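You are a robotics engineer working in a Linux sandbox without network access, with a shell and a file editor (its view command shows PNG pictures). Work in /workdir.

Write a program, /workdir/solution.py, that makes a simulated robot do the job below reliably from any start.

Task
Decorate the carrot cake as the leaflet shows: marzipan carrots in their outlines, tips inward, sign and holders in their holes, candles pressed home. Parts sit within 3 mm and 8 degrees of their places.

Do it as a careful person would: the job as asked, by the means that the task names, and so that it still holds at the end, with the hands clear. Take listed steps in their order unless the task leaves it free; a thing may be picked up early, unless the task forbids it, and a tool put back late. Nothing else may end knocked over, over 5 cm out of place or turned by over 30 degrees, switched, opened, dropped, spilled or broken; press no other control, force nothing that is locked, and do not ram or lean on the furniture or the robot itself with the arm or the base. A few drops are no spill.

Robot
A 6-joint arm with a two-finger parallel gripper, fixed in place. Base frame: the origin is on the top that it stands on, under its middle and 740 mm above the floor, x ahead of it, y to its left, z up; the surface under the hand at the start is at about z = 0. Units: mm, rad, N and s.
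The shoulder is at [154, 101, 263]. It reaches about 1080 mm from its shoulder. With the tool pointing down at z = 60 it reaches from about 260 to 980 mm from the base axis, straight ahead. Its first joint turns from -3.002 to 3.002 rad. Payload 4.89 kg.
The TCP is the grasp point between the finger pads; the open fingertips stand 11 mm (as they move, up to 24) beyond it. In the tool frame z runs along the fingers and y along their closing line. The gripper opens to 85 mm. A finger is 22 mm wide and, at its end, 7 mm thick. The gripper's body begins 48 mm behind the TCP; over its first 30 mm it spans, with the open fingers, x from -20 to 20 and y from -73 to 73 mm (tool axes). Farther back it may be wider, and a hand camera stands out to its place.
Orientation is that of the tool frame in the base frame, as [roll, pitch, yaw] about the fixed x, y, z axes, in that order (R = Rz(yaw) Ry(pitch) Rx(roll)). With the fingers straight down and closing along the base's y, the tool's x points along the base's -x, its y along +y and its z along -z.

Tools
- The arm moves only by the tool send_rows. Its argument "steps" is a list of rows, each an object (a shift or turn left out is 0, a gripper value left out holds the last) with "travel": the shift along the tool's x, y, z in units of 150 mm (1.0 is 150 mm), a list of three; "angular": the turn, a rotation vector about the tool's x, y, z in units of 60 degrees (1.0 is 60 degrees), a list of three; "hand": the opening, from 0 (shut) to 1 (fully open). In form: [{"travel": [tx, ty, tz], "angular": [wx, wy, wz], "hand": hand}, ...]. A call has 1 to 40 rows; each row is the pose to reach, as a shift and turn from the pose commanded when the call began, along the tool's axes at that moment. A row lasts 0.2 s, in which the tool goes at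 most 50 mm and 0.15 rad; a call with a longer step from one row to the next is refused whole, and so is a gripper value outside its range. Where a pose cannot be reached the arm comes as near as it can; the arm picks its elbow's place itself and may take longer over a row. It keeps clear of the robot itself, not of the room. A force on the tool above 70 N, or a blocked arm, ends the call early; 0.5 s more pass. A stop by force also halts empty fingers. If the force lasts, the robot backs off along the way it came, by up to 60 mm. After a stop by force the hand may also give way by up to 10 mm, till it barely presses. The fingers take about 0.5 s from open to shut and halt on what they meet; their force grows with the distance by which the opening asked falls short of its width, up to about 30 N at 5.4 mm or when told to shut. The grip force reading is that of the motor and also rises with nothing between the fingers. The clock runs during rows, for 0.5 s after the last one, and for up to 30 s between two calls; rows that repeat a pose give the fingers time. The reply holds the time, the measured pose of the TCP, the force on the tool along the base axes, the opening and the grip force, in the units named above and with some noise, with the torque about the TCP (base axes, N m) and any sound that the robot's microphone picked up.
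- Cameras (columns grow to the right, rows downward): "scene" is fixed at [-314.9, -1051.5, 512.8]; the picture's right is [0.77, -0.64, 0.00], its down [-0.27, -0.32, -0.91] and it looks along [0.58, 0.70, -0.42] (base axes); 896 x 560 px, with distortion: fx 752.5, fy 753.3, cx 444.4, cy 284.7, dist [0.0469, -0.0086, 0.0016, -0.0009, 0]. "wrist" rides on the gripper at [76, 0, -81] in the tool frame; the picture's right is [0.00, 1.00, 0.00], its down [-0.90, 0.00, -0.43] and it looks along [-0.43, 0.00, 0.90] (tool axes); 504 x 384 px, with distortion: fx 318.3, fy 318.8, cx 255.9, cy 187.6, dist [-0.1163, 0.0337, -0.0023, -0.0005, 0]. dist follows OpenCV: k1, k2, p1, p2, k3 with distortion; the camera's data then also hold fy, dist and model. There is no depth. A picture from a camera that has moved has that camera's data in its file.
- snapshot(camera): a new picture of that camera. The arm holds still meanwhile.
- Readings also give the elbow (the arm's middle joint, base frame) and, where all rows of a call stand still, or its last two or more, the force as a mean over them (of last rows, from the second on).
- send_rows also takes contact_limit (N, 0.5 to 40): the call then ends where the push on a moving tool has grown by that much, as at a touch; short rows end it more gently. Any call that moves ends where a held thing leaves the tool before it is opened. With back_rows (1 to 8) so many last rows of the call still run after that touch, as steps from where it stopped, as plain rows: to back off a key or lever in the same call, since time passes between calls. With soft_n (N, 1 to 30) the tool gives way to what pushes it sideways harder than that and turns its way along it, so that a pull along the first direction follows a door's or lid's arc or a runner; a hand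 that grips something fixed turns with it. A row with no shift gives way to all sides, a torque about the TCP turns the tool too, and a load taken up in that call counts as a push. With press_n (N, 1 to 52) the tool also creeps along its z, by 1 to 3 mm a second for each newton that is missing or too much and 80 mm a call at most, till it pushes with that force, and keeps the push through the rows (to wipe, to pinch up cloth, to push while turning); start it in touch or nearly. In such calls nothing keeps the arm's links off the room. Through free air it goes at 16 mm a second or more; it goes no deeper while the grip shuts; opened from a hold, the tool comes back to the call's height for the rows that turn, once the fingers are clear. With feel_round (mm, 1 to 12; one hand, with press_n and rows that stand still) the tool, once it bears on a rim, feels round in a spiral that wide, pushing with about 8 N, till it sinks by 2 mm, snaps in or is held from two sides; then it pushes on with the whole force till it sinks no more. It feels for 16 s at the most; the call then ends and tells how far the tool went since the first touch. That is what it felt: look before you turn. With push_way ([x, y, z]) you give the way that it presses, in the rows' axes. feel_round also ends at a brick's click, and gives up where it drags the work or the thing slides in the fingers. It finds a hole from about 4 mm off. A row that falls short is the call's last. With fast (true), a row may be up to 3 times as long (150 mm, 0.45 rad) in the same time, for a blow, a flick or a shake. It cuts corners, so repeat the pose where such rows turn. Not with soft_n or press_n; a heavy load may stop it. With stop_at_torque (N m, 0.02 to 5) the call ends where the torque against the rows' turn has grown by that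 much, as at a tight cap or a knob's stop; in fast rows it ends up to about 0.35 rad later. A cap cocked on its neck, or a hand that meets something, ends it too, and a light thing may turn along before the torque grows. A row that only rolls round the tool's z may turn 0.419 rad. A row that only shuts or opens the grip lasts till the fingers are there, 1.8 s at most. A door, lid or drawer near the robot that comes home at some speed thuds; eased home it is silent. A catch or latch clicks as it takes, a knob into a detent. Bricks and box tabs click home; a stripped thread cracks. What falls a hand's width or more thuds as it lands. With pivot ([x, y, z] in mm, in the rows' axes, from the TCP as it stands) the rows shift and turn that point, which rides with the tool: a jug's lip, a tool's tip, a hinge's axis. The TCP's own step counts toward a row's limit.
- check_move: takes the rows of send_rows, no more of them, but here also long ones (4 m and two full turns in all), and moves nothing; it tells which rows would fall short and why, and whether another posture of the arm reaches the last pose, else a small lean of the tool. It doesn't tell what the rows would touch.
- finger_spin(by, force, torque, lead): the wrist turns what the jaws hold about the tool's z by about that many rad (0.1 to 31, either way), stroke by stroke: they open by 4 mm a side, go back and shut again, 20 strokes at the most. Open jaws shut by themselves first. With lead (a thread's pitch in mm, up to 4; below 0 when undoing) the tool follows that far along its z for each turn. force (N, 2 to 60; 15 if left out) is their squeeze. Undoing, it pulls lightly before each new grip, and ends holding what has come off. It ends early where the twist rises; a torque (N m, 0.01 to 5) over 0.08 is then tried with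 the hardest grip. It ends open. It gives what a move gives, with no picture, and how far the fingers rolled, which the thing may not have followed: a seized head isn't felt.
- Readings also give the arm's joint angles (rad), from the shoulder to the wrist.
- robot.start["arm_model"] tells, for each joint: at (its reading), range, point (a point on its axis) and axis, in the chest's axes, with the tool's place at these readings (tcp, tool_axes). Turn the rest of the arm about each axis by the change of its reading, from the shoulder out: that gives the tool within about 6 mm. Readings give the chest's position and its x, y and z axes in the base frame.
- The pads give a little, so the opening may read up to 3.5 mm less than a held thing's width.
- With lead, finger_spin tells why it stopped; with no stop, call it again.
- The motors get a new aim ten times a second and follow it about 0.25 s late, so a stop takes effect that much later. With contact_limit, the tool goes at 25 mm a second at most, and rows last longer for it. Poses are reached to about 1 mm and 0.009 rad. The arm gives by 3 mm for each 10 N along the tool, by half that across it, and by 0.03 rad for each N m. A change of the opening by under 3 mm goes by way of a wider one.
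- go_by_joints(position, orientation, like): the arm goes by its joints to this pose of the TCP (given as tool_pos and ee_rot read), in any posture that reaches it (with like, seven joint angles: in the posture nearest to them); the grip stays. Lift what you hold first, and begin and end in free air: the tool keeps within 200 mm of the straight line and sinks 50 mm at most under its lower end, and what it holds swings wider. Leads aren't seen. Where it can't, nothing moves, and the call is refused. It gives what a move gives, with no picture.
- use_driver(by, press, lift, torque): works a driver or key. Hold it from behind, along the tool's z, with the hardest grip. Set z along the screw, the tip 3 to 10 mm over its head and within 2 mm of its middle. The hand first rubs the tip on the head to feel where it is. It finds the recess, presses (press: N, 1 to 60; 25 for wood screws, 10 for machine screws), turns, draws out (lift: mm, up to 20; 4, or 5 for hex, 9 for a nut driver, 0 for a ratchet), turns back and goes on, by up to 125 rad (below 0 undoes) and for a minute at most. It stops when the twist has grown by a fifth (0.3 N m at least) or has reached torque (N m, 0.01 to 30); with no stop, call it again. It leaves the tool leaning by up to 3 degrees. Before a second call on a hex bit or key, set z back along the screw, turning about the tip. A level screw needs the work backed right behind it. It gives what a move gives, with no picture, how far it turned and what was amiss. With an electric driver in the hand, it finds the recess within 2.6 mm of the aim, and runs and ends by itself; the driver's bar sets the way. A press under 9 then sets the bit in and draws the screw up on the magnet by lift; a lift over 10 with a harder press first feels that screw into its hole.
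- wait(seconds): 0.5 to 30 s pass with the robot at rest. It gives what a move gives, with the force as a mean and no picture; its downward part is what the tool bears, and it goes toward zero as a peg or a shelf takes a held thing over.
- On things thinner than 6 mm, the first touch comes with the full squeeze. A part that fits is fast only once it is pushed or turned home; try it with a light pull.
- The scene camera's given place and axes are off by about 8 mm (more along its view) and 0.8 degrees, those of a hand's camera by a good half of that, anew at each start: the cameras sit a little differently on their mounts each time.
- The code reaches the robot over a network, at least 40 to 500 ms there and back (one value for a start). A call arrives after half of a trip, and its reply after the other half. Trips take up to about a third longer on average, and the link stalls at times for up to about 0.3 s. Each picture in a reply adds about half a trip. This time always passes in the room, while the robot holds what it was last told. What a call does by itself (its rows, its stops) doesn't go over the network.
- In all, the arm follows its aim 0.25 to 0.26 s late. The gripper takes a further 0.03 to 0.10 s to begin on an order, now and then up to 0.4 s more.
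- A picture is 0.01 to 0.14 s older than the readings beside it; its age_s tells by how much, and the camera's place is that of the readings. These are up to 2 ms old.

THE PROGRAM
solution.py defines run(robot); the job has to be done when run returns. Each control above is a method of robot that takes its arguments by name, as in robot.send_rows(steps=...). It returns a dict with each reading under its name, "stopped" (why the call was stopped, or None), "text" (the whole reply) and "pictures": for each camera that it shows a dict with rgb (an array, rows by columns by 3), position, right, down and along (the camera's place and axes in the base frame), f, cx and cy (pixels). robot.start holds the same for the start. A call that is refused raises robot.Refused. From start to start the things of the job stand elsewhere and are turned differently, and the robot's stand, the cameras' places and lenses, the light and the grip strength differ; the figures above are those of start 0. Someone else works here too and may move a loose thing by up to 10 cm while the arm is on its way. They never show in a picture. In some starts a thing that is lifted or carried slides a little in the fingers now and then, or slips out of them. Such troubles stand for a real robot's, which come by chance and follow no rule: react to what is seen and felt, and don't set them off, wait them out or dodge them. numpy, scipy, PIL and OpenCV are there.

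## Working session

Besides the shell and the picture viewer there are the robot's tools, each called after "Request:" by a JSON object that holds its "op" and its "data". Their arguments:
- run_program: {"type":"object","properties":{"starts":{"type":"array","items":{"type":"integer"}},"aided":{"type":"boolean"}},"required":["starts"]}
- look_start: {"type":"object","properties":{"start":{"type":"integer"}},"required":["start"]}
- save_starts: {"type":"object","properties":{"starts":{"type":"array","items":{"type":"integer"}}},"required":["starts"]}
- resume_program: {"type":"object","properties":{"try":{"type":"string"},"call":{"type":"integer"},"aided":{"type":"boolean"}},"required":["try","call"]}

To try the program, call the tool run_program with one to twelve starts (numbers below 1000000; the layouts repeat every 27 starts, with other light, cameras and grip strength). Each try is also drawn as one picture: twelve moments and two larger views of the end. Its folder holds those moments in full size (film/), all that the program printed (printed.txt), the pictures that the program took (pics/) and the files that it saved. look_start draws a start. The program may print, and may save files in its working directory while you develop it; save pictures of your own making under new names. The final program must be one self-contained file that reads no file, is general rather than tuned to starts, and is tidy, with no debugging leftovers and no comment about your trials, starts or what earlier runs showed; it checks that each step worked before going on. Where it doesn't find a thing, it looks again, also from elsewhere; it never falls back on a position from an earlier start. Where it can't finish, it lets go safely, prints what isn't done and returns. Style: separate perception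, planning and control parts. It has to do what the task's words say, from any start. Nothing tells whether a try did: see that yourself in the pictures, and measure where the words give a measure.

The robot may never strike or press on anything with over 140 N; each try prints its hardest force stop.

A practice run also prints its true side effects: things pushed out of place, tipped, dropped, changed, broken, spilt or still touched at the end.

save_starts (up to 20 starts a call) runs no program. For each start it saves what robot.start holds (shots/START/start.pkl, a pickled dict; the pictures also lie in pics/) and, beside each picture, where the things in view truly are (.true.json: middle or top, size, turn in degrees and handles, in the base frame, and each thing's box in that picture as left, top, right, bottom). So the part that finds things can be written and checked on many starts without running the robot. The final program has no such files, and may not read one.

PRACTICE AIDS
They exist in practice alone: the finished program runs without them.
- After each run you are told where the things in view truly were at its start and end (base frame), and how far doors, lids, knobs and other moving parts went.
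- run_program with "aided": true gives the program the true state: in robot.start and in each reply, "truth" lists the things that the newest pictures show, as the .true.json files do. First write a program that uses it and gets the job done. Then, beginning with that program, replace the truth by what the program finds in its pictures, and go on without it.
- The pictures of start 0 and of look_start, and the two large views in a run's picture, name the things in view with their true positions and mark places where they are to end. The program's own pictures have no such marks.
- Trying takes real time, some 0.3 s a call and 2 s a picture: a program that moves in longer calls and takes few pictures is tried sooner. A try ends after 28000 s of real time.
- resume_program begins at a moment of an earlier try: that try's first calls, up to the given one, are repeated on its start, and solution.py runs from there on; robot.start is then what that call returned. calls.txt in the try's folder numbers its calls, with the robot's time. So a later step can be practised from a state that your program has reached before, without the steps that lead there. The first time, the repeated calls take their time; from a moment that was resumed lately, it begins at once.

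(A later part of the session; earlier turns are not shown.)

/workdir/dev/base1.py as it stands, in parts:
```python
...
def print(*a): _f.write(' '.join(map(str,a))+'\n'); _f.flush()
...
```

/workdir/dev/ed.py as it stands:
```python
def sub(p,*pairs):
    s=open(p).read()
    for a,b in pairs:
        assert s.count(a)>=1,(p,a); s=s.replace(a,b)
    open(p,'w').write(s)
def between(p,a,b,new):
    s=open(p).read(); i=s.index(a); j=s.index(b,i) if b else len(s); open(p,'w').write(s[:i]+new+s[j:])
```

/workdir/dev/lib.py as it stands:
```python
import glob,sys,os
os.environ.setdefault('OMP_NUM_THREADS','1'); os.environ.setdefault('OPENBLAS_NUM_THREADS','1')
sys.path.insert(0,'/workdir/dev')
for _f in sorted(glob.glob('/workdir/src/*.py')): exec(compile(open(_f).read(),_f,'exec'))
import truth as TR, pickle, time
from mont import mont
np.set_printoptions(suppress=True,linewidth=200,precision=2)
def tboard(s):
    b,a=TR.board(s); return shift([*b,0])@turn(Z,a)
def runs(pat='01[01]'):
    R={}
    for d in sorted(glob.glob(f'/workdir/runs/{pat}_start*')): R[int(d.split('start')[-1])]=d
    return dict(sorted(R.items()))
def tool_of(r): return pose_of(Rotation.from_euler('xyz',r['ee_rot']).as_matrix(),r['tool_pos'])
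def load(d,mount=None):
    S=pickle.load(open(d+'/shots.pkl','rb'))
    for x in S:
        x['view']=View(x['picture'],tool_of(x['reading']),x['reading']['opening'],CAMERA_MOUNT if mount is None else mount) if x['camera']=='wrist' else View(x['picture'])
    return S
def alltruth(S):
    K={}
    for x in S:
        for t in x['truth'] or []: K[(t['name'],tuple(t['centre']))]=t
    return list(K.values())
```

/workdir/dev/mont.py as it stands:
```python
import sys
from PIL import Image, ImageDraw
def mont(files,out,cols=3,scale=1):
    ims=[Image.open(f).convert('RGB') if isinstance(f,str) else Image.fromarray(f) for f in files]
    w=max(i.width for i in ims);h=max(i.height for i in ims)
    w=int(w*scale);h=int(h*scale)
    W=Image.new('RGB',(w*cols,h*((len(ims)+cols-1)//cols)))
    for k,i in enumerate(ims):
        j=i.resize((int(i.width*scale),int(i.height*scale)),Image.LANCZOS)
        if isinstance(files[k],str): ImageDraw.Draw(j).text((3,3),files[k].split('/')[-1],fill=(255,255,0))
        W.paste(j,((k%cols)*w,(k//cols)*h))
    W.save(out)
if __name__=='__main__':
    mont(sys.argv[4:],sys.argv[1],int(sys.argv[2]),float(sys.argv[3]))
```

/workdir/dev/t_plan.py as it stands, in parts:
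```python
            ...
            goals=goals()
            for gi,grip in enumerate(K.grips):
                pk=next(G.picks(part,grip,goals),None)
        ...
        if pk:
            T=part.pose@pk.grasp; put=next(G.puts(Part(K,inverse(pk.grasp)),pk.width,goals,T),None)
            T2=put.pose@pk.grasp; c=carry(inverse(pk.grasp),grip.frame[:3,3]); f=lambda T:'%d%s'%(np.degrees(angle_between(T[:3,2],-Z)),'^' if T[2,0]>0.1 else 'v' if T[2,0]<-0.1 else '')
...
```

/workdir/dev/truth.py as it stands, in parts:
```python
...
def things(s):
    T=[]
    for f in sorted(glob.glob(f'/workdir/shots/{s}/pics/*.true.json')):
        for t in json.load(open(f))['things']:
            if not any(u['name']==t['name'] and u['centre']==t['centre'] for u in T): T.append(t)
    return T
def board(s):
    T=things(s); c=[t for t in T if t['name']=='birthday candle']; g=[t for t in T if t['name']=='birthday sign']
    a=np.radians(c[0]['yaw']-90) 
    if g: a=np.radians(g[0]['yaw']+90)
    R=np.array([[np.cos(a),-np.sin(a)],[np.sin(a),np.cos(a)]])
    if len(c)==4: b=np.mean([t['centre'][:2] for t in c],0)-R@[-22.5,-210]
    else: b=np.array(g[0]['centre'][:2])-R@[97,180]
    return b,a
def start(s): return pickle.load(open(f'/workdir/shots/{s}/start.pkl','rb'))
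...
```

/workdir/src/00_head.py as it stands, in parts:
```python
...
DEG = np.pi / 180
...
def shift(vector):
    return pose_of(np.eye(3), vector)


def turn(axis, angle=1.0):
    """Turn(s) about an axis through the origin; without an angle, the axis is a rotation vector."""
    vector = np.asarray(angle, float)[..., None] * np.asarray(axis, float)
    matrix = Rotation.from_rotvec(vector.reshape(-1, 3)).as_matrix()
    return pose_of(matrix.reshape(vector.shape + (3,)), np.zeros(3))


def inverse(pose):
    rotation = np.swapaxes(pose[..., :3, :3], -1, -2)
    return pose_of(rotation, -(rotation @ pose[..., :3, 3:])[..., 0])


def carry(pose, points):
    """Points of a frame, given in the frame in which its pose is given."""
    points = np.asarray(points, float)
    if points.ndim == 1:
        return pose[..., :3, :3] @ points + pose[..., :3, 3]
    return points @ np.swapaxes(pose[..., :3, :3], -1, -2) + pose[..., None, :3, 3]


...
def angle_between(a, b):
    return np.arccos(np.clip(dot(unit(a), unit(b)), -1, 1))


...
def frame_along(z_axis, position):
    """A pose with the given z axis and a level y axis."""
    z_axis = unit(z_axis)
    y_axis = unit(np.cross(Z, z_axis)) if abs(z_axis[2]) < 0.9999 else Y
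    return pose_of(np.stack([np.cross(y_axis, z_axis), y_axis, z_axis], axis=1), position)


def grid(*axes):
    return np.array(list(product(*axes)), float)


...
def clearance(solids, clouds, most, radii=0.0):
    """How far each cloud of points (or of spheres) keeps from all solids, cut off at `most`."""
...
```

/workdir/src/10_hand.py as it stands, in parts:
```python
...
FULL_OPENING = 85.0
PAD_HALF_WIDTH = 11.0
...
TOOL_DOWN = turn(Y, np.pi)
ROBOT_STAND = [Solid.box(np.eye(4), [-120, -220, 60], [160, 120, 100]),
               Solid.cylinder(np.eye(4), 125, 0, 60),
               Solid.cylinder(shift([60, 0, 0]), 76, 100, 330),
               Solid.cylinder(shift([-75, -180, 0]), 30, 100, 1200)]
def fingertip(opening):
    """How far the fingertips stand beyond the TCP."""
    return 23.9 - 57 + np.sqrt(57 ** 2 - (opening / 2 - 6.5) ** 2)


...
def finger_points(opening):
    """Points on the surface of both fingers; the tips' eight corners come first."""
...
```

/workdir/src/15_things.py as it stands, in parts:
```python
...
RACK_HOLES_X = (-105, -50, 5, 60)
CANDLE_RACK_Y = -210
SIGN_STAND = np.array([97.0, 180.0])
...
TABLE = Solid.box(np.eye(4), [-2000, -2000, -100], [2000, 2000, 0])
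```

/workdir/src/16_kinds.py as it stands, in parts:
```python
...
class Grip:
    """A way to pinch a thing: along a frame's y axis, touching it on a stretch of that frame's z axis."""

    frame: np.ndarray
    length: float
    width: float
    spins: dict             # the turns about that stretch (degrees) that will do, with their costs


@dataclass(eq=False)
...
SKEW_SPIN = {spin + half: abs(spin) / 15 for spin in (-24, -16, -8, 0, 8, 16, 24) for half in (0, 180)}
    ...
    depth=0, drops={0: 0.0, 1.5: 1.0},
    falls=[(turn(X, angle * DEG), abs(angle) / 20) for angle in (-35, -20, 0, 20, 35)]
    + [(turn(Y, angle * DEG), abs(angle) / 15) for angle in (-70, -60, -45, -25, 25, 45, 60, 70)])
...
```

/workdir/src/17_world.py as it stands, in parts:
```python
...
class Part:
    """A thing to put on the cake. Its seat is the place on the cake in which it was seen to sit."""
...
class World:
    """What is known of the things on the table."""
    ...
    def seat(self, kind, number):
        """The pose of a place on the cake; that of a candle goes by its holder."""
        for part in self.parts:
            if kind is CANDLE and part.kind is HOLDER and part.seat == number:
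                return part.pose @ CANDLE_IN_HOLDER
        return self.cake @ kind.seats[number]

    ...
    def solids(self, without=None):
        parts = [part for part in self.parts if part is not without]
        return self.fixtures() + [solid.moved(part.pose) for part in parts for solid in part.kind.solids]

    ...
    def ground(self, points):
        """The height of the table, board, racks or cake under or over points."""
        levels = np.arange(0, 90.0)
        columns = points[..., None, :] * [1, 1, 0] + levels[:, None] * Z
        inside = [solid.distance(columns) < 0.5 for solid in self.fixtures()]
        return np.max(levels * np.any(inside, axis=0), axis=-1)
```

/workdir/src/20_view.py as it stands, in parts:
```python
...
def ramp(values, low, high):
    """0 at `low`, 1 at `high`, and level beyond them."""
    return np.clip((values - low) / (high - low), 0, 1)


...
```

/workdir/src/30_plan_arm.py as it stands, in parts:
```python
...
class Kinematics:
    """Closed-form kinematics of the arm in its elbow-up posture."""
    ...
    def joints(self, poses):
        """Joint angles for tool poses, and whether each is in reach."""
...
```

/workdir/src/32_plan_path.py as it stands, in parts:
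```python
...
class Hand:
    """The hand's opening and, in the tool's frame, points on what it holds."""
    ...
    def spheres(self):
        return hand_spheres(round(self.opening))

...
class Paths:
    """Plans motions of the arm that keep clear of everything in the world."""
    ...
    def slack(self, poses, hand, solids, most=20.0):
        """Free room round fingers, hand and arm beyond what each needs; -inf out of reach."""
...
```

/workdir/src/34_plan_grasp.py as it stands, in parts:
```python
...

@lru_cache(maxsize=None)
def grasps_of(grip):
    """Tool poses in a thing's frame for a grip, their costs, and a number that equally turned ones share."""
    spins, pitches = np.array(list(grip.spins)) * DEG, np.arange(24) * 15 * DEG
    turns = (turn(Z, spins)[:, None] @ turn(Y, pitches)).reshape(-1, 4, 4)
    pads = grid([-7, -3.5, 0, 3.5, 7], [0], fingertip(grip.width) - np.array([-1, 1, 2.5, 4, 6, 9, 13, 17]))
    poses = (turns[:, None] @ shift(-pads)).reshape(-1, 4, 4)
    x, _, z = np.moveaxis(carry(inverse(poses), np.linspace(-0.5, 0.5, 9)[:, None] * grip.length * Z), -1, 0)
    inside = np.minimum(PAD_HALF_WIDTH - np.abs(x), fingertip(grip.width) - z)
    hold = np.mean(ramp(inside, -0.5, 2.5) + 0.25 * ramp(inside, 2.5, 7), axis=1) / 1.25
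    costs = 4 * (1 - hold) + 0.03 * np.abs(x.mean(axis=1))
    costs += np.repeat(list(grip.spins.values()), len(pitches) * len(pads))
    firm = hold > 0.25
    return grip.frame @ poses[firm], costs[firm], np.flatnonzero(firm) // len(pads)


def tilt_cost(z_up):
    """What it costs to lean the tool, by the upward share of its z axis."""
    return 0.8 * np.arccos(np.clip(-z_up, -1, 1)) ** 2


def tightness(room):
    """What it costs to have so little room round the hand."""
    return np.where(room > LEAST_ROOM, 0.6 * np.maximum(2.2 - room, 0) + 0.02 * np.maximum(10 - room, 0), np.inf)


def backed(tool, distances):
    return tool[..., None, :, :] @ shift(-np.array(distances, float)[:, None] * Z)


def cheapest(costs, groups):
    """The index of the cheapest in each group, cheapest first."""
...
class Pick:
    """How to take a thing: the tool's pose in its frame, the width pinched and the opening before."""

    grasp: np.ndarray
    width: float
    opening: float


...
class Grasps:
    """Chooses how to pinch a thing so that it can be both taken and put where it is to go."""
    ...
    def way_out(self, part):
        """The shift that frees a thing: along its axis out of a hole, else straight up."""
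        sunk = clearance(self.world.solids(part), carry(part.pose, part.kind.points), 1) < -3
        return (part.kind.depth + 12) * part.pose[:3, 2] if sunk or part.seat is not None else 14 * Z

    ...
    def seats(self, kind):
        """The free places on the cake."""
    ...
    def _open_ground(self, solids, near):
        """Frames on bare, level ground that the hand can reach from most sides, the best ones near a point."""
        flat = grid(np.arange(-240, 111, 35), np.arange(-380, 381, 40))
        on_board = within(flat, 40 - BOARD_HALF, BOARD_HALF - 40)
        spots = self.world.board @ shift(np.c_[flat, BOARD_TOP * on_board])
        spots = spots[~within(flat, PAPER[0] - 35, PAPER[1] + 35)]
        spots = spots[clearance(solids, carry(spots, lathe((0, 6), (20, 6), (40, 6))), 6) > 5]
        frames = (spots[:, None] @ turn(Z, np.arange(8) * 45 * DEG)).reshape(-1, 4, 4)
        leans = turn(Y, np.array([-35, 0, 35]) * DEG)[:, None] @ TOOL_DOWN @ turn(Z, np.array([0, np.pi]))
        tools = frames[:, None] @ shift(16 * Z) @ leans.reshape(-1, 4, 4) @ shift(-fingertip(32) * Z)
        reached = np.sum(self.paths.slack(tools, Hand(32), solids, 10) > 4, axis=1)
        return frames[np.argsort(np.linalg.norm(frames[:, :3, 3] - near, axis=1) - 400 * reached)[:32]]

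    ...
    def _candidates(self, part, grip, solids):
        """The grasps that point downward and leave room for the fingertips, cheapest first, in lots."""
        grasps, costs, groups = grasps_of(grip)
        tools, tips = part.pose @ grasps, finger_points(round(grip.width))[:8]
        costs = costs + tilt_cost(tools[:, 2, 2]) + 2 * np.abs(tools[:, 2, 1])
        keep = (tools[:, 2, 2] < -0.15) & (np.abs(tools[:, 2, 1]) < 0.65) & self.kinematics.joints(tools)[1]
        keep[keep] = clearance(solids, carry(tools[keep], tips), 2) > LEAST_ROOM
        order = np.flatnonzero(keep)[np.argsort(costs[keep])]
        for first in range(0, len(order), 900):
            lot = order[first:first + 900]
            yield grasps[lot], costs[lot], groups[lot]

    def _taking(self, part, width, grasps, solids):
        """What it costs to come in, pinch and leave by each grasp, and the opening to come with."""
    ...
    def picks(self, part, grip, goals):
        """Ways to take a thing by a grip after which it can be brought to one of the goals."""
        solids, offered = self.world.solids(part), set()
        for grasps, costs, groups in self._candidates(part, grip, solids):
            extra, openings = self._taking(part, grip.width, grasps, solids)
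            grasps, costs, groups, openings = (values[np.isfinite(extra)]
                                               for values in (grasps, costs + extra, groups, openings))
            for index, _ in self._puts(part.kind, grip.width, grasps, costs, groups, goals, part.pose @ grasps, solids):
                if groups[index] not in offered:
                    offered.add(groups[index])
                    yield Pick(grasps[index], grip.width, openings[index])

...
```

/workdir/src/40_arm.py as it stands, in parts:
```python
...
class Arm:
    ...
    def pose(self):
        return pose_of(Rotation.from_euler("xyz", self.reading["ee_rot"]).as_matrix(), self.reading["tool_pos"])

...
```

```bash
cd /workdir && cat > dev/t_dbg.py <<'E'
from lib import *
C=pickle.load(open('dev/cal.pkl','rb')); s=1; seat=1
w=World(tboard(s),C[s][1]); G=Grasps(Paths(Kinematics(TR.start(s)),w))
w.parts=[Part(SIGN,w.board@shift([*SIGN_STAND,68]))]+[Part(CANDLE,w.board@shift([x,CANDLE_RACK_Y,41])) for x in RACK_HOLES_X]
w.parts+=[Part(CARROT,w.seat(CARROT,i),i) for i in range(3)]+[Part(HOLDER,w.seat(HOLDER,i),i) for i in range(4) if i!=seat]
part=Part(HOLDER,frame_along([-1,1,0],carry(w.board,[-205,-260,8]))); w.parts.append(part); so=w.solids(part)
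print(next(G.picks(part,HOLDER.grips[0],G.seats(HOLDER)),None) is not None)
for g,c,gr in G._candidates(part,HOLDER.grips[0],so):
    ex,op=G._taking(part,16,g,so); T=part.pose@g
    for i in range(len(g)):
        if abs(T[i,2,1])<.1 and T[i,:3,2]@part.pose[:3,2]<-0.4: print(np.degrees(angle_between(T[i,:3,2],-Z)).round(),T[i,2,0].round(1),carry(inverse(g[i]),[0,0,1.5]).round(1),c[i].round(2),ex[i].round(2))
E
./py dev/t_dbg.py
```

```text
False
30.0 -0.5 [ 3.5  0.  21.4] 1.87 inf
30.0 0.5 [-3.5  0.  21.4] 1.87 inf
30.0 0.5 [-7.   0.  19.9] 2.1 0.18
30.0 -0.5 [ 7.   0.  19.9] 2.1 0.18
45.0 -0.7 [ 7.   0.  19.9] 2.46 inf
45.0 0.7 [-7.   0.  19.9] 2.46 inf
30.0 -0.5 [ 0.   0.  22.9] 2.58 inf
30.0 0.5 [-0.   0.  22.9] 2.58 inf
30.0 -0.5 [ 3.5  0.  22.9] 2.71 inf
30.0 0.5 [-3.5  0.  22.9] 2.71 inf
30.0 -0.5 [ 7.   0.  21.4] 2.74 0.31
30.0 0.5 [-7.   0.  21.4] 2.74 0.31
45.0 -0.7 [ 3.5  0.  22.9] 2.94 inf
45.0 0.7 [-3.5  0.  22.9] 2.94 inf
45.0 -0.7 [ 7.  -0.  21.4] 3.04 inf
45.0 0.7 [-7.   0.  21.4] 3.04 inf
45.0 -0.7 [ 7.   0.  22.9] 3.61 inf
45.0 0.7 [-7.   0.  22.9] 3.61 inf
```

```bash
cd /workdir && cat >> dev/t_dbg.py <<'E'
i=[i for i in range(len(g)) if abs(T[i,2,1])<.1 and T[i,:3,2]@part.pose[:3,2]<-0.4][0]
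print([clearance(so,carry(backed(T[i],[0,12]),finger_points(o)),10) for o in (16,32)], G.way_out(part))
lifted=shift(G.way_out(part))@T[i]; course=np.concatenate([backed(T[i],[0,35,70]),backed(lifted,[0,25,50])])
print(G.paths.slack(course,Hand(32),so,10), np.degrees(G.kinematics.joints(course)[0]), clearance(so,carry(course[3:]@inverse(g[i]),HOLDER.skin),5))
h=Hand(32); print(clearance(so,carry(course,h.spheres[:,:3]),20,h.spheres[:,3]))
E
./py dev/t_dbg.py | tail -12
```

```text
45.0 -0.7 [ 7.  -0.  21.4] 3.04 inf
45.0 0.7 [-7.   0.  21.4] 3.04 inf
45.0 -0.7 [ 7.   0.  22.9] 3.61 inf
45.0 0.7 [-7.   0.  22.9] 3.61 inf
[array([ 2.08, 10.  ]), array([ 2.76, 10.  ])] [ 0.  0. 14.]
[ 2.76 10.    0.5  10.   10.    7.11] [[-110.47   48.79   98.09  160.36   62.94  -62.22]
 [-111.94   44.4   100.44  157.58   62.61  -63.82]
 [-113.45   40.04  102.35  154.36   62.29  -65.48]
 [-110.47   47.21   98.29  158.98   62.94  -62.22]
 [-111.52   44.09   99.9   156.94   62.7   -63.36]
 [-112.58   40.99  101.29  154.69   62.47  -64.53]] [5. 5. 5.]
[20. 20. 20. 20. 20. 20.]
```

```bash
cd /workdir && ./py - <<'E'
from ed import *
sub('src/34_plan_grasp.py',("""        tools = frames[:, None] @ shift(16 * Z) @ leans.reshape(-1, 4, 4) @ shift(-fingertip(32) * Z)
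        reached = np.sum(self.paths.slack(tools, Hand(32), solids, 10) > 4, axis=1)""",
"""        tools = backed(frames[:, None] @ shift(36 * Z) @ leans.reshape(-1, 4, 4), [0, self.STAND_OFF])
        reached = np.sum(self.paths.slack(tools, Hand(32), solids, 10).min(axis=2) > 4, axis=1)"""))
E
cat > dev/t_dbg.py <<'E'
from lib import *
C=pickle.load(open('dev/cal.pkl','rb')); W=pickle.load(open('dev/worlds.pkl','rb')); KK={k.name:k for k in LEAFLET_ORDER}
def why(G,part,grip):
    w=G.world; so=w.solids(part); g,c,gr=grasps_of(grip); T=part.pose@g; o=round(grip.width+9)
    down=(T[:,2,2]<-0.15)&(abs(T[:,2,1])<.65); T=T[down]; gr=gr[down]; c=c[down]
    q,ik=G.kinematics.joints(T); ce,ra=G.kinematics.spheres(q); h=Hand(o)
    tips=clearance(so,carry(T,finger_points(round(grip.width))[:8]),5)>1
    fing=clearance(so+ROBOT_STAND,carry(T,h.points),5)>1
    hand=clearance(so,carry(T,h.spheres[:,:3]),20,h.spheres[:,3])>4; hs=clearance(ROBOT_STAND,carry(T,h.spheres[:,:3]),20,h.spheres[:,3])>7
    arm=clearance(so,ce,20,ra)>9; ast=clearance(ROBOT_STAND,ce,20,ra)>9
    back=G.paths.slack(backed(T,[35,70]),h,so,5).min(1)>1
    m=np.ones(len(T),bool); out=''
    for n,k in dict(tips=tips,ik=ik,fing=fing,hand=hand,handstand=hs,arm=arm,armstand=ast,back=back).items(): m&=k; out+=f'{n} {len(set(gr[m]))}({len(set(gr[k]))}) '
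    print('  ',out, c[m].min().round(1) if m.any() else '')
if __name__=='__main__':
  for s,i in ((19,0),(19,2),(14,0),(18,0),(6,0),(5,6),(8,1),(20,0)):
    w=World(tboard(s),C[s][1]); w.parts=[Part(KK[n],frame_along(p[:3,2],p[:3,3]) if KK[n].round else p) for n,p in W[s]]
    w.parts+=[Part(SIGN,w.board@shift([*SIGN_STAND,68]))]+[Part(CANDLE,w.board@shift([x,CANDLE_RACK_Y,41])) for x in RACK_HOLES_X]
    G=Grasps(Paths(Kinematics(TR.start(s)),w)); p=w.parts[i]; print(s,i,p.position,'x',p.pose[:3,0],'z',p.pose[:3,2])
    for grip in p.kind.grips: why(G,p,grip)
E
./py dev/t_dbg.py
```

```text
19 0 [ -14.24 -427.17    6.52] x [ 0.62 -0.79 -0.  ] z [ 0. -0.  1.]
   tips 26(26) ik 22(92) fing 18(22) hand 15(73) handstand 15(110) arm 15(100) armstand 5(44) back 5(26)  1.7
   tips 0(0) ik 0(0) fing 0(0) hand 0(0) handstand 0(0) arm 0(0) armstand 0(0) back 0(0)  
19 2 [ 166.88 -148.75    6.51] x [ 0.95 -0.31 -0.  ] z [ 0. -0.  1.]
   tips 26(26) ik 8(43) fing 8(22) hand 3(61) handstand 1(39) arm 1(54) armstand 1(48) back 0(7)  
   tips 0(0) ik 0(0) fing 0(0) hand 0(0) handstand 0(0) arm 0(0) armstand 0(0) back 0(0)  
14 0 [  64.73 -256.37    6.51] x [-0.34 -0.94 -0.  ] z [-0. -0.  1.]
   tips 26(26) ik 6(51) fing 5(22) hand 4(76) handstand 4(49) arm 4(78) armstand 0(30) back 0(13)  
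   tips 0(0) ik 0(0) fing 0(0) hand 0(0) handstand 0(0) arm 0(0) armstand 0(0) back 0(0)  
18 0 [ 154.5 -223.9    8. ] x [0.03 0.99 0.12] z [-0.89 -0.02  0.46]
   tips 0(0) ik 0(16) fing 0(0) hand 0(26) handstand 0(13) arm 0(24) armstand 0(10) back 0(4)  
   tips 0(0) ik 0(12) fing 0(0) hand 0(12) handstand 0(8) arm 0(14) armstand 0(12) back 0(4)  
6 0 [  97.69 -426.87    8.31] x [-0.54 -0.78 -0.32] z [-0.51  0.    0.86]
   tips 44(44) ik 35(84) fing 0(0) hand 0(67) handstand 0(108) arm 0(92) armstand 0(50) back 0(29)  
   tips 0(0) ik 0(0) fing 0(0) hand 0(0) handstand 0(0) arm 0(0) armstand 0(0) back 0(0)  
5 6 [ 262.69 -522.65   17.99] x [-0.  0. -1.] z [-0.01  1.    0.  ]
   tips 12(12) ik 5(80) fing 0(0) hand 0(19) handstand 0(110) arm 0(90) armstand 0(104) back 0(31)  
   tips 78(78) ik 53(83) fing 14(22) hand 11(30) handstand 11(110) arm 11(90) armstand 11(110) back 11(33)  0.2
   tips 10(10) ik 6(122) fing 0(0) hand 0(24) handstand 0(154) arm 0(140) armstand 0(154) back 0(57)  
8 1 [ 665.75 -157.42    7.28] x [0.97 0.2  0.14] z [ 0.23 -0.93 -0.3 ]
   tips 0(0) ik 0(18) fing 0(0) hand 0(10) handstand 0(20) arm 0(14) armstand 0(20) back 0(9)  
   tips 0(0) ik 0(18) fing 0(0) hand 0(11) handstand 0(20) arm 0(16) armstand 0(20) back 0(12)  
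20 0 [ 267.39 -334.85   16.51] x [ 0.08 -1.    0.  ] z [-0.  0.  1.]
   tips 26(26) ik 15(75) fing 11(20) hand 8(42) handstand 8(108) arm 8(70) armstand 6(78) back 4(26)  0.5
   tips 0(0) ik 0(0) fing 0(0) hand 0(0) handstand 0(0) arm 0(0) armstand 0(0) back 0(0)  
```

```bash
cd /workdir && cat > dev/t_dbg2.py <<'E'
from lib import *
import json
C=pickle.load(open('dev/cal.pkl','rb'))
L=[]
for s in range(27):
    for t in TR.things(s):
        if t['name'] in('marzipan carrot','candle holder'):
            c=np.array(t['centre'],float); w=World(tboard(s)); P=Paths(Kinematics(TR.start(s)),w)
            T=shift([*c[:2],c[2]+22])@turn(Z,np.arange(12)*30*DEG)@TOOL_DOWN
            r=P.slack(backed(T,[0,70]),Hand(25),[],10).min(1)
            if (r>3).sum()<10: L.append((s,t))
for s,t in L:
    c=np.array(t['centre'],float); w=World(tboard(s)); P=Paths(Kinematics(TR.start(s)),w); line=''
    for lean in (0,15,30,45,60):
        T=shift([*c[:2],c[2]+6])@turn(Z,np.arange(12)*30*DEG)[:,None]@turn(Y,lean*DEG)@TOOL_DOWN@turn(Z,np.arange(12)*30*DEG)@shift([0,0,-23])
        r=P.slack(backed(T,[0,70]),Hand(25),[TABLE],10).min(-1); n=(r>1).sum(1)
        line+=f'{lean}:'+''.join('.123456789ABC'[k] for k in n[:1 if lean==0 else 12])+' '
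    print(s,t['name'][-6:],t['centre'],t['yaw'],t['tilt'],line)
E
./py dev/t_dbg2.py
```

```text
0 holder [-37.0, -366.0, 8.0] 68.0 90 0:. 15:............ 30:...........C 45:2.........22 60:........1111 
0 holder [-14.0, -423.0, 17.0] 20.0 180 0:. 15:............ 30:B.........CB 45:B........CBB 60:........9999 
1 holder [164.0, -283.0, 19.0] 89.0 92 0:7 15:B7......CBBB 30:B7......CBBC 45:B9......CBCB 60:9.......9999 
1 holder [65.0, -415.0, 17.0] 1.0 180 0:. 15:BC.......CCB 30:BB.......CBB 45:CB.......BBC 60:........9999 
2 carrot [186.0, -214.0, 17.0] 172.0 0 0:. 15:4........244 30:B6.......667 45:CB......27CB 60:9........999 
3 carrot [334.0, -20.0, 17.0] 80.0 0 0:B 15:BCCC.....CCB 30:CBBB.....BCB 45:CBCB.....BCB 60:999.....7999 
6 carrot [171.0, -263.0, 17.0] -174.0 0 0:5 15:65.......BB9 30:B5......CBCB 45:B5......CBCB 60:9.......9999 
9 carrot [62.0, -305.0, 17.0] -151.0 1 0:. 15:.B.......... 30:9........CBB 45:9........CBC 60:.........999 
11 holder [284.0, -121.0, 19.0] -37.0 92 0:. 15:CC.......BBB 30:BBB.....9CBC 45:BCB.....8CBC 60:99......4999 
12 holder [289.0, -123.0, 17.0] 48.0 0 0:. 15:CC.......BBB 30:BBB.....ACBC 45:BCB.....8CBC 60:99......4999 
13 holder [310.0, -22.0, 17.0] -128.0 180 0:. 15:BBC.......CB 30:CBB......BCB 45:CBCB.....CBB 60:999.....7999 
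13 holder [194.0, 62.0, 8.0] 122.0 90 0:. 15:............ 30:CB.......... 45:12.........1 60:111.......11 
14 carrot [66.0, -251.0, 7.0] -110.0 0 0:. 15:...........2 30:..........B4 45:.........22. 60:.........111 
15 carrot [325.0, -54.0, 17.0] -167.0 0 0:. 15:BBB......BCB 30:BCBB.....BCB 45:CBBB....BCBB 60:999.....7999 
16 holder [60.0, -324.0, 12.0] 28.0 46 0:. 15:..........CC 30:B8.......CBB 45:A........CBC 60:.........333 
16 holder [54.0, -300.0, 8.0] -15.0 90 0:. 15:............ 30:9.........BB 45:2........222 60:.........111 
16 carrot [238.0, -150.0, 7.0] -68.0 0 0:. 15:B........BCB 30:CB.......9BB 45:222......112 60:11.......111 
18 carrot [154.0, -229.0, 7.0] 89.0 68 0:. 15:............ 30:2........333 45:2........122 60:1........111 
18 carrot [182.0, -278.0, 17.0] 172.0 1 0:7 15:C8....6.CBBC 30:BB......CBCB 45:BB......CBCB 60:9.......9999 
19 carrot [-17.0, -423.0, 7.0] -52.0 0 0:. 15:............ 30:B.........CB 45:2........222 60:.......11111 
19 carrot [162.0, -147.0, 7.0] -18.0 0 0:. 15:............ 30:2........... 45:2........... 60:11.........1 
20 holder [-6.0, -526.0, 8.0] 83.0 90 0:. 15:CC........CC 30:BC.......CBB 45:22.....21222 60:......111111 
20 carrot [93.0, -305.0, 5.0] -105.0 164 0:. 15:96........BB 30:2........222 45:2........122 60:.........111 
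21 holder [232.0, -184.0, 17.0] -56.0 180 0:. 15:B.......6BCB 30:CC......2BCB 45:BBB.....1BBC 60:99......1999 
21 carrot [264.0, -162.0, 17.0] 41.0 1 0:. 15:BB......BCBB 30:CB......8CBB 45:BBB.....6BBC 60:99......1999 
21 carrot [225.0, -77.0, 7.0] -20.0 0 0:. 15:............ 30:BB.......4BC 45:222.......12 60:111.......11 
22 carrot [248.0, -73.0, 17.0] 122.0 0 0:. 15:...........B 30:BB.......ABC 45:BBB......9BC 60:999......699 
23 carrot [128.0, -296.0, 7.0] -62.0 0 0:. 15:B4.......CBB 30:C2.......BBC 45:2........122 60:1.......1111 
25 carrot [156.0, -256.0, 14.0] 164.0 37 0:. 15:5........575 30:52.......BBA 45:75.......BCB 60:3........333 
26 carrot [101.0, -312.0, 7.0] -91.0 68 0:. 15:B9.......CBB 30:A4.......CBB 45:2........122 60:........1111 
```

```bash
cd /workdir
./py - <<'E'
from ed import *
sub('src/16_kinds.py',('''    spins: dict             # the turns about that stretch (degrees) that will do, with their costs
''','''    spins: dict             # the turns about that stretch (degrees) that will do, with their costs
    rough: bool = False     # whether the thing may turn as the fingers shut, or be held above its middle
'''),("for angle in (-35, -20, 0, 20, 35)]","for angle in (-50, -35, -20, 0, 20, 35, 50)]"))
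p='src/34_plan_grasp.py'
between(p,'@lru_cache(maxsize=None)\ndef grasps_of','def tilt_cost','''def grasps_of(grip):
    """Tool poses in a thing's frame for a grip, their costs, and a number that equally turned ones share."""
    spins, pitches = np.array(list(grip.spins)) * DEG, np.arange(24) * 15 * DEG
    turns = (turn(Z, spins)[:, None] @ turn(Y, pitches)).reshape(-1, 4, 4)
    tip, short = fingertip(min(grip.width, 16) if grip.rough else grip.width), 4.5 * grip.rough
    depths = np.r_[np.arange(-1 - short, 5.1, 1.2), 7, 9, 13, 17]
    pads = grid([-8.5, -7, -5, -2.5, 0, 2.5, 5, 7, 8.5], [0], tip - depths)
    poses = (turns[:, None] @ shift(-pads)).reshape(-1, 4, 4)
    x, _, z = np.moveaxis(carry(inverse(poses), np.linspace(-0.5, 0.5, 9)[:, None] * grip.length * Z), -1, 0)
    inside = np.minimum(PAD_HALF_WIDTH - np.abs(x), tip - z)
    hold = np.mean(ramp(inside, -0.5 - 1.5 * short, 2.5) + 0.25 * ramp(inside, 2.5, 7), axis=1) / 1.25
    costs = 5 * (1 - hold) + 0.03 * np.abs(x.mean(axis=1))
    costs += np.repeat(list(grip.spins.values()), len(pitches) * len(pads))
    firm = hold > 0.25
    return grip.frame @ poses[firm], costs[firm], np.flatnonzero(firm) // len(pads)


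def rough_grips(part):
    """Level pinches from any side, which only serve to bring a thing to open ground."""
    thickest = part.pose @ part.kind.grips[0].frame
    lengthwise = frame_along(thickest[:3, 2] * [1, 1, 0] + 1e-3 * X, thickest[:3, 3])
    for skew in np.array([0, 20, -20, 40, -40, 60, -60]) * DEG:
        frame = inverse(part.pose) @ lengthwise @ turn(X, skew)
        across = carry(inverse(frame), part.kind.points)[:, 1]
        if np.ptp(across) < FULL_OPENING - 6:
            frame = frame @ shift((across.min() + across.max()) / 2 * Y)
            yield Grip(frame, 6, np.ptp(across), SKEW_SPIN, rough=True)


''')
sub(p,("tools, tips = part.pose @ grasps, finger_points(round(grip.width))[:8]\n","""tools, widths = part.pose @ grasps, (grip.width, min(grip.width, 16) if grip.rough else grip.width)
        tips = np.concatenate([finger_points(round(width))[:8] for width in widths])
"""),("yield Pick(grasps[index], grip.width, openings[index])","yield Pick(grip, grasps[index], openings[index])"),
('''    """How to take a thing: the tool's pose in its frame, the width pinched and the opening before."""

    grasp: np.ndarray
    width: float
''','''    """How to take a thing: the grip, the tool's pose in the thing's frame and the opening to come with."""

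    grip: Grip
    grasp: np.ndarray
'''))
sub('dev/t_plan.py',("enumerate(K.grips)","enumerate(K.grips+list(rough_grips(part))*(gname=='bench'))"),("pk.width","pk.grip.width"))
E
timeout 570 ./py dev/t_plan.py 0 1 5 6 8 9 > /tmp/p1.txt 2>&1 & timeout 570 ./py dev/t_plan.py 13 14 18 19 20 > /tmp/p2.txt 2>&1; wait; cat /tmp/p1.txt /tmp/p2.txt | sed -E 's/hol9[0-9]: seat0 [^|]*d[0-9]/H/g'
```

```text
0 H | hol180: bench0 29v>44^ (8,3) o16 d9 to105 14s | H | H | hol90: bench0 0>0 (-2,5) o9 d0 to89 7s | H
1 H | hol180: bench0 15v>60^ (0,1) o16 d4 to105 15s | H | hol180: bench0 44v>29^ (8,3) o16 d9 to105 15s | H | hol90: bench0 14^>14^ (9,1) o9 d0 to89 | H
5 car38: seat0 23>30^ (-2,0) o9 d0 | H | hol90: bench2 0>0 (-5,5) o16 d0 to89 | H | H | hol90: bench1 0>0 (2,5) o16 d0 to89 | H
6 car31: bench2 0>19^ (-7,-3) o16 d0 to19 | H | hol93: bench0 2>0 (0,5) o16 d0 to89 6s | H | hol180: bench0 45v>29^ (8,3) o16 d9 to105 11s | H | hol93: bench0 2>0 (0,5) o16 d0 to89 6s | H
8 car107: bench2 33v>65^ (9,-3) o16 d0 to70 | car164: NONE | hol102: seat0 26^>74v (0,4) o16 d6 | H | hol179: bench0 16v>60^ (-5,3) o16 d4 to105 17s | H | H
9 car162: bench0 42v>60^ (7,0) o16 d0 to59 | hol90: bench2 0>0 (7,1) o9 d0 to89 | H | hol180: bench0 59^>14v (-9,3) o16 d0 to105 22s | H | hol100: bench2 9>0 (-9,3) o16 d0 to89 | H | hol90: bench1 0>0 (5,5) o16 d0 to89 5s | H
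13 hol180: bench0 14v>60^ (-2,0) o16 d0 to105 9s | H | hol90: bench0 0>0 (0,5) o16 d0 to89 7s | H | hol180: bench0 15v>60^ (0,1) o16 d4 to105 18s | H | H
14 car0: bench2 7>8 (5,-2) o16 d0 to0 | hol90: bench2 0>0 (0,5) o16 d0 to89 | H | H | hol90: bench0 0>0 (0,5) o16 d0 to89 6s | H | hol90: bench0 15>15 (0,3) o16 d4 to89 5s | H
18 car63: bench6 47^>58^ (-8,-3) o16 d0 to34 | car28: bench7 16v>25^ (-8,-2) o16 d4 to0 4s | H | hol90: bench1 0>0 (2,5) o16 d0 to89 | H | H | hol90: bench0 0>0 (0,5) o16 d0 to89 7s | H
19 car0: bench2 7>7 (-7,-2) o16 d0 to0 | car0: bench2 45^>45^ (-8,-1) o16 d0 to0 | H | H | hol180: bench0 60^>43v (-7,0) o5 d9 to105 12s | H | hol90: bench0 15>14 (0,1) o16 d0 to89 | H
20 car167: bench2 60^>48v (-8,-2) o9 d0 to59 | car146: bench2 30v>62^ (9,-3) o16 d9 to70 | hol100: bench2 31^>29^ (-8,1) o16 d0 to89 | H | hol0: seat0 0>0 (0,9) o16 d3 | H | hol180: bench0 14v>59^ (0,1) o16 d4 to105 14s | H
```

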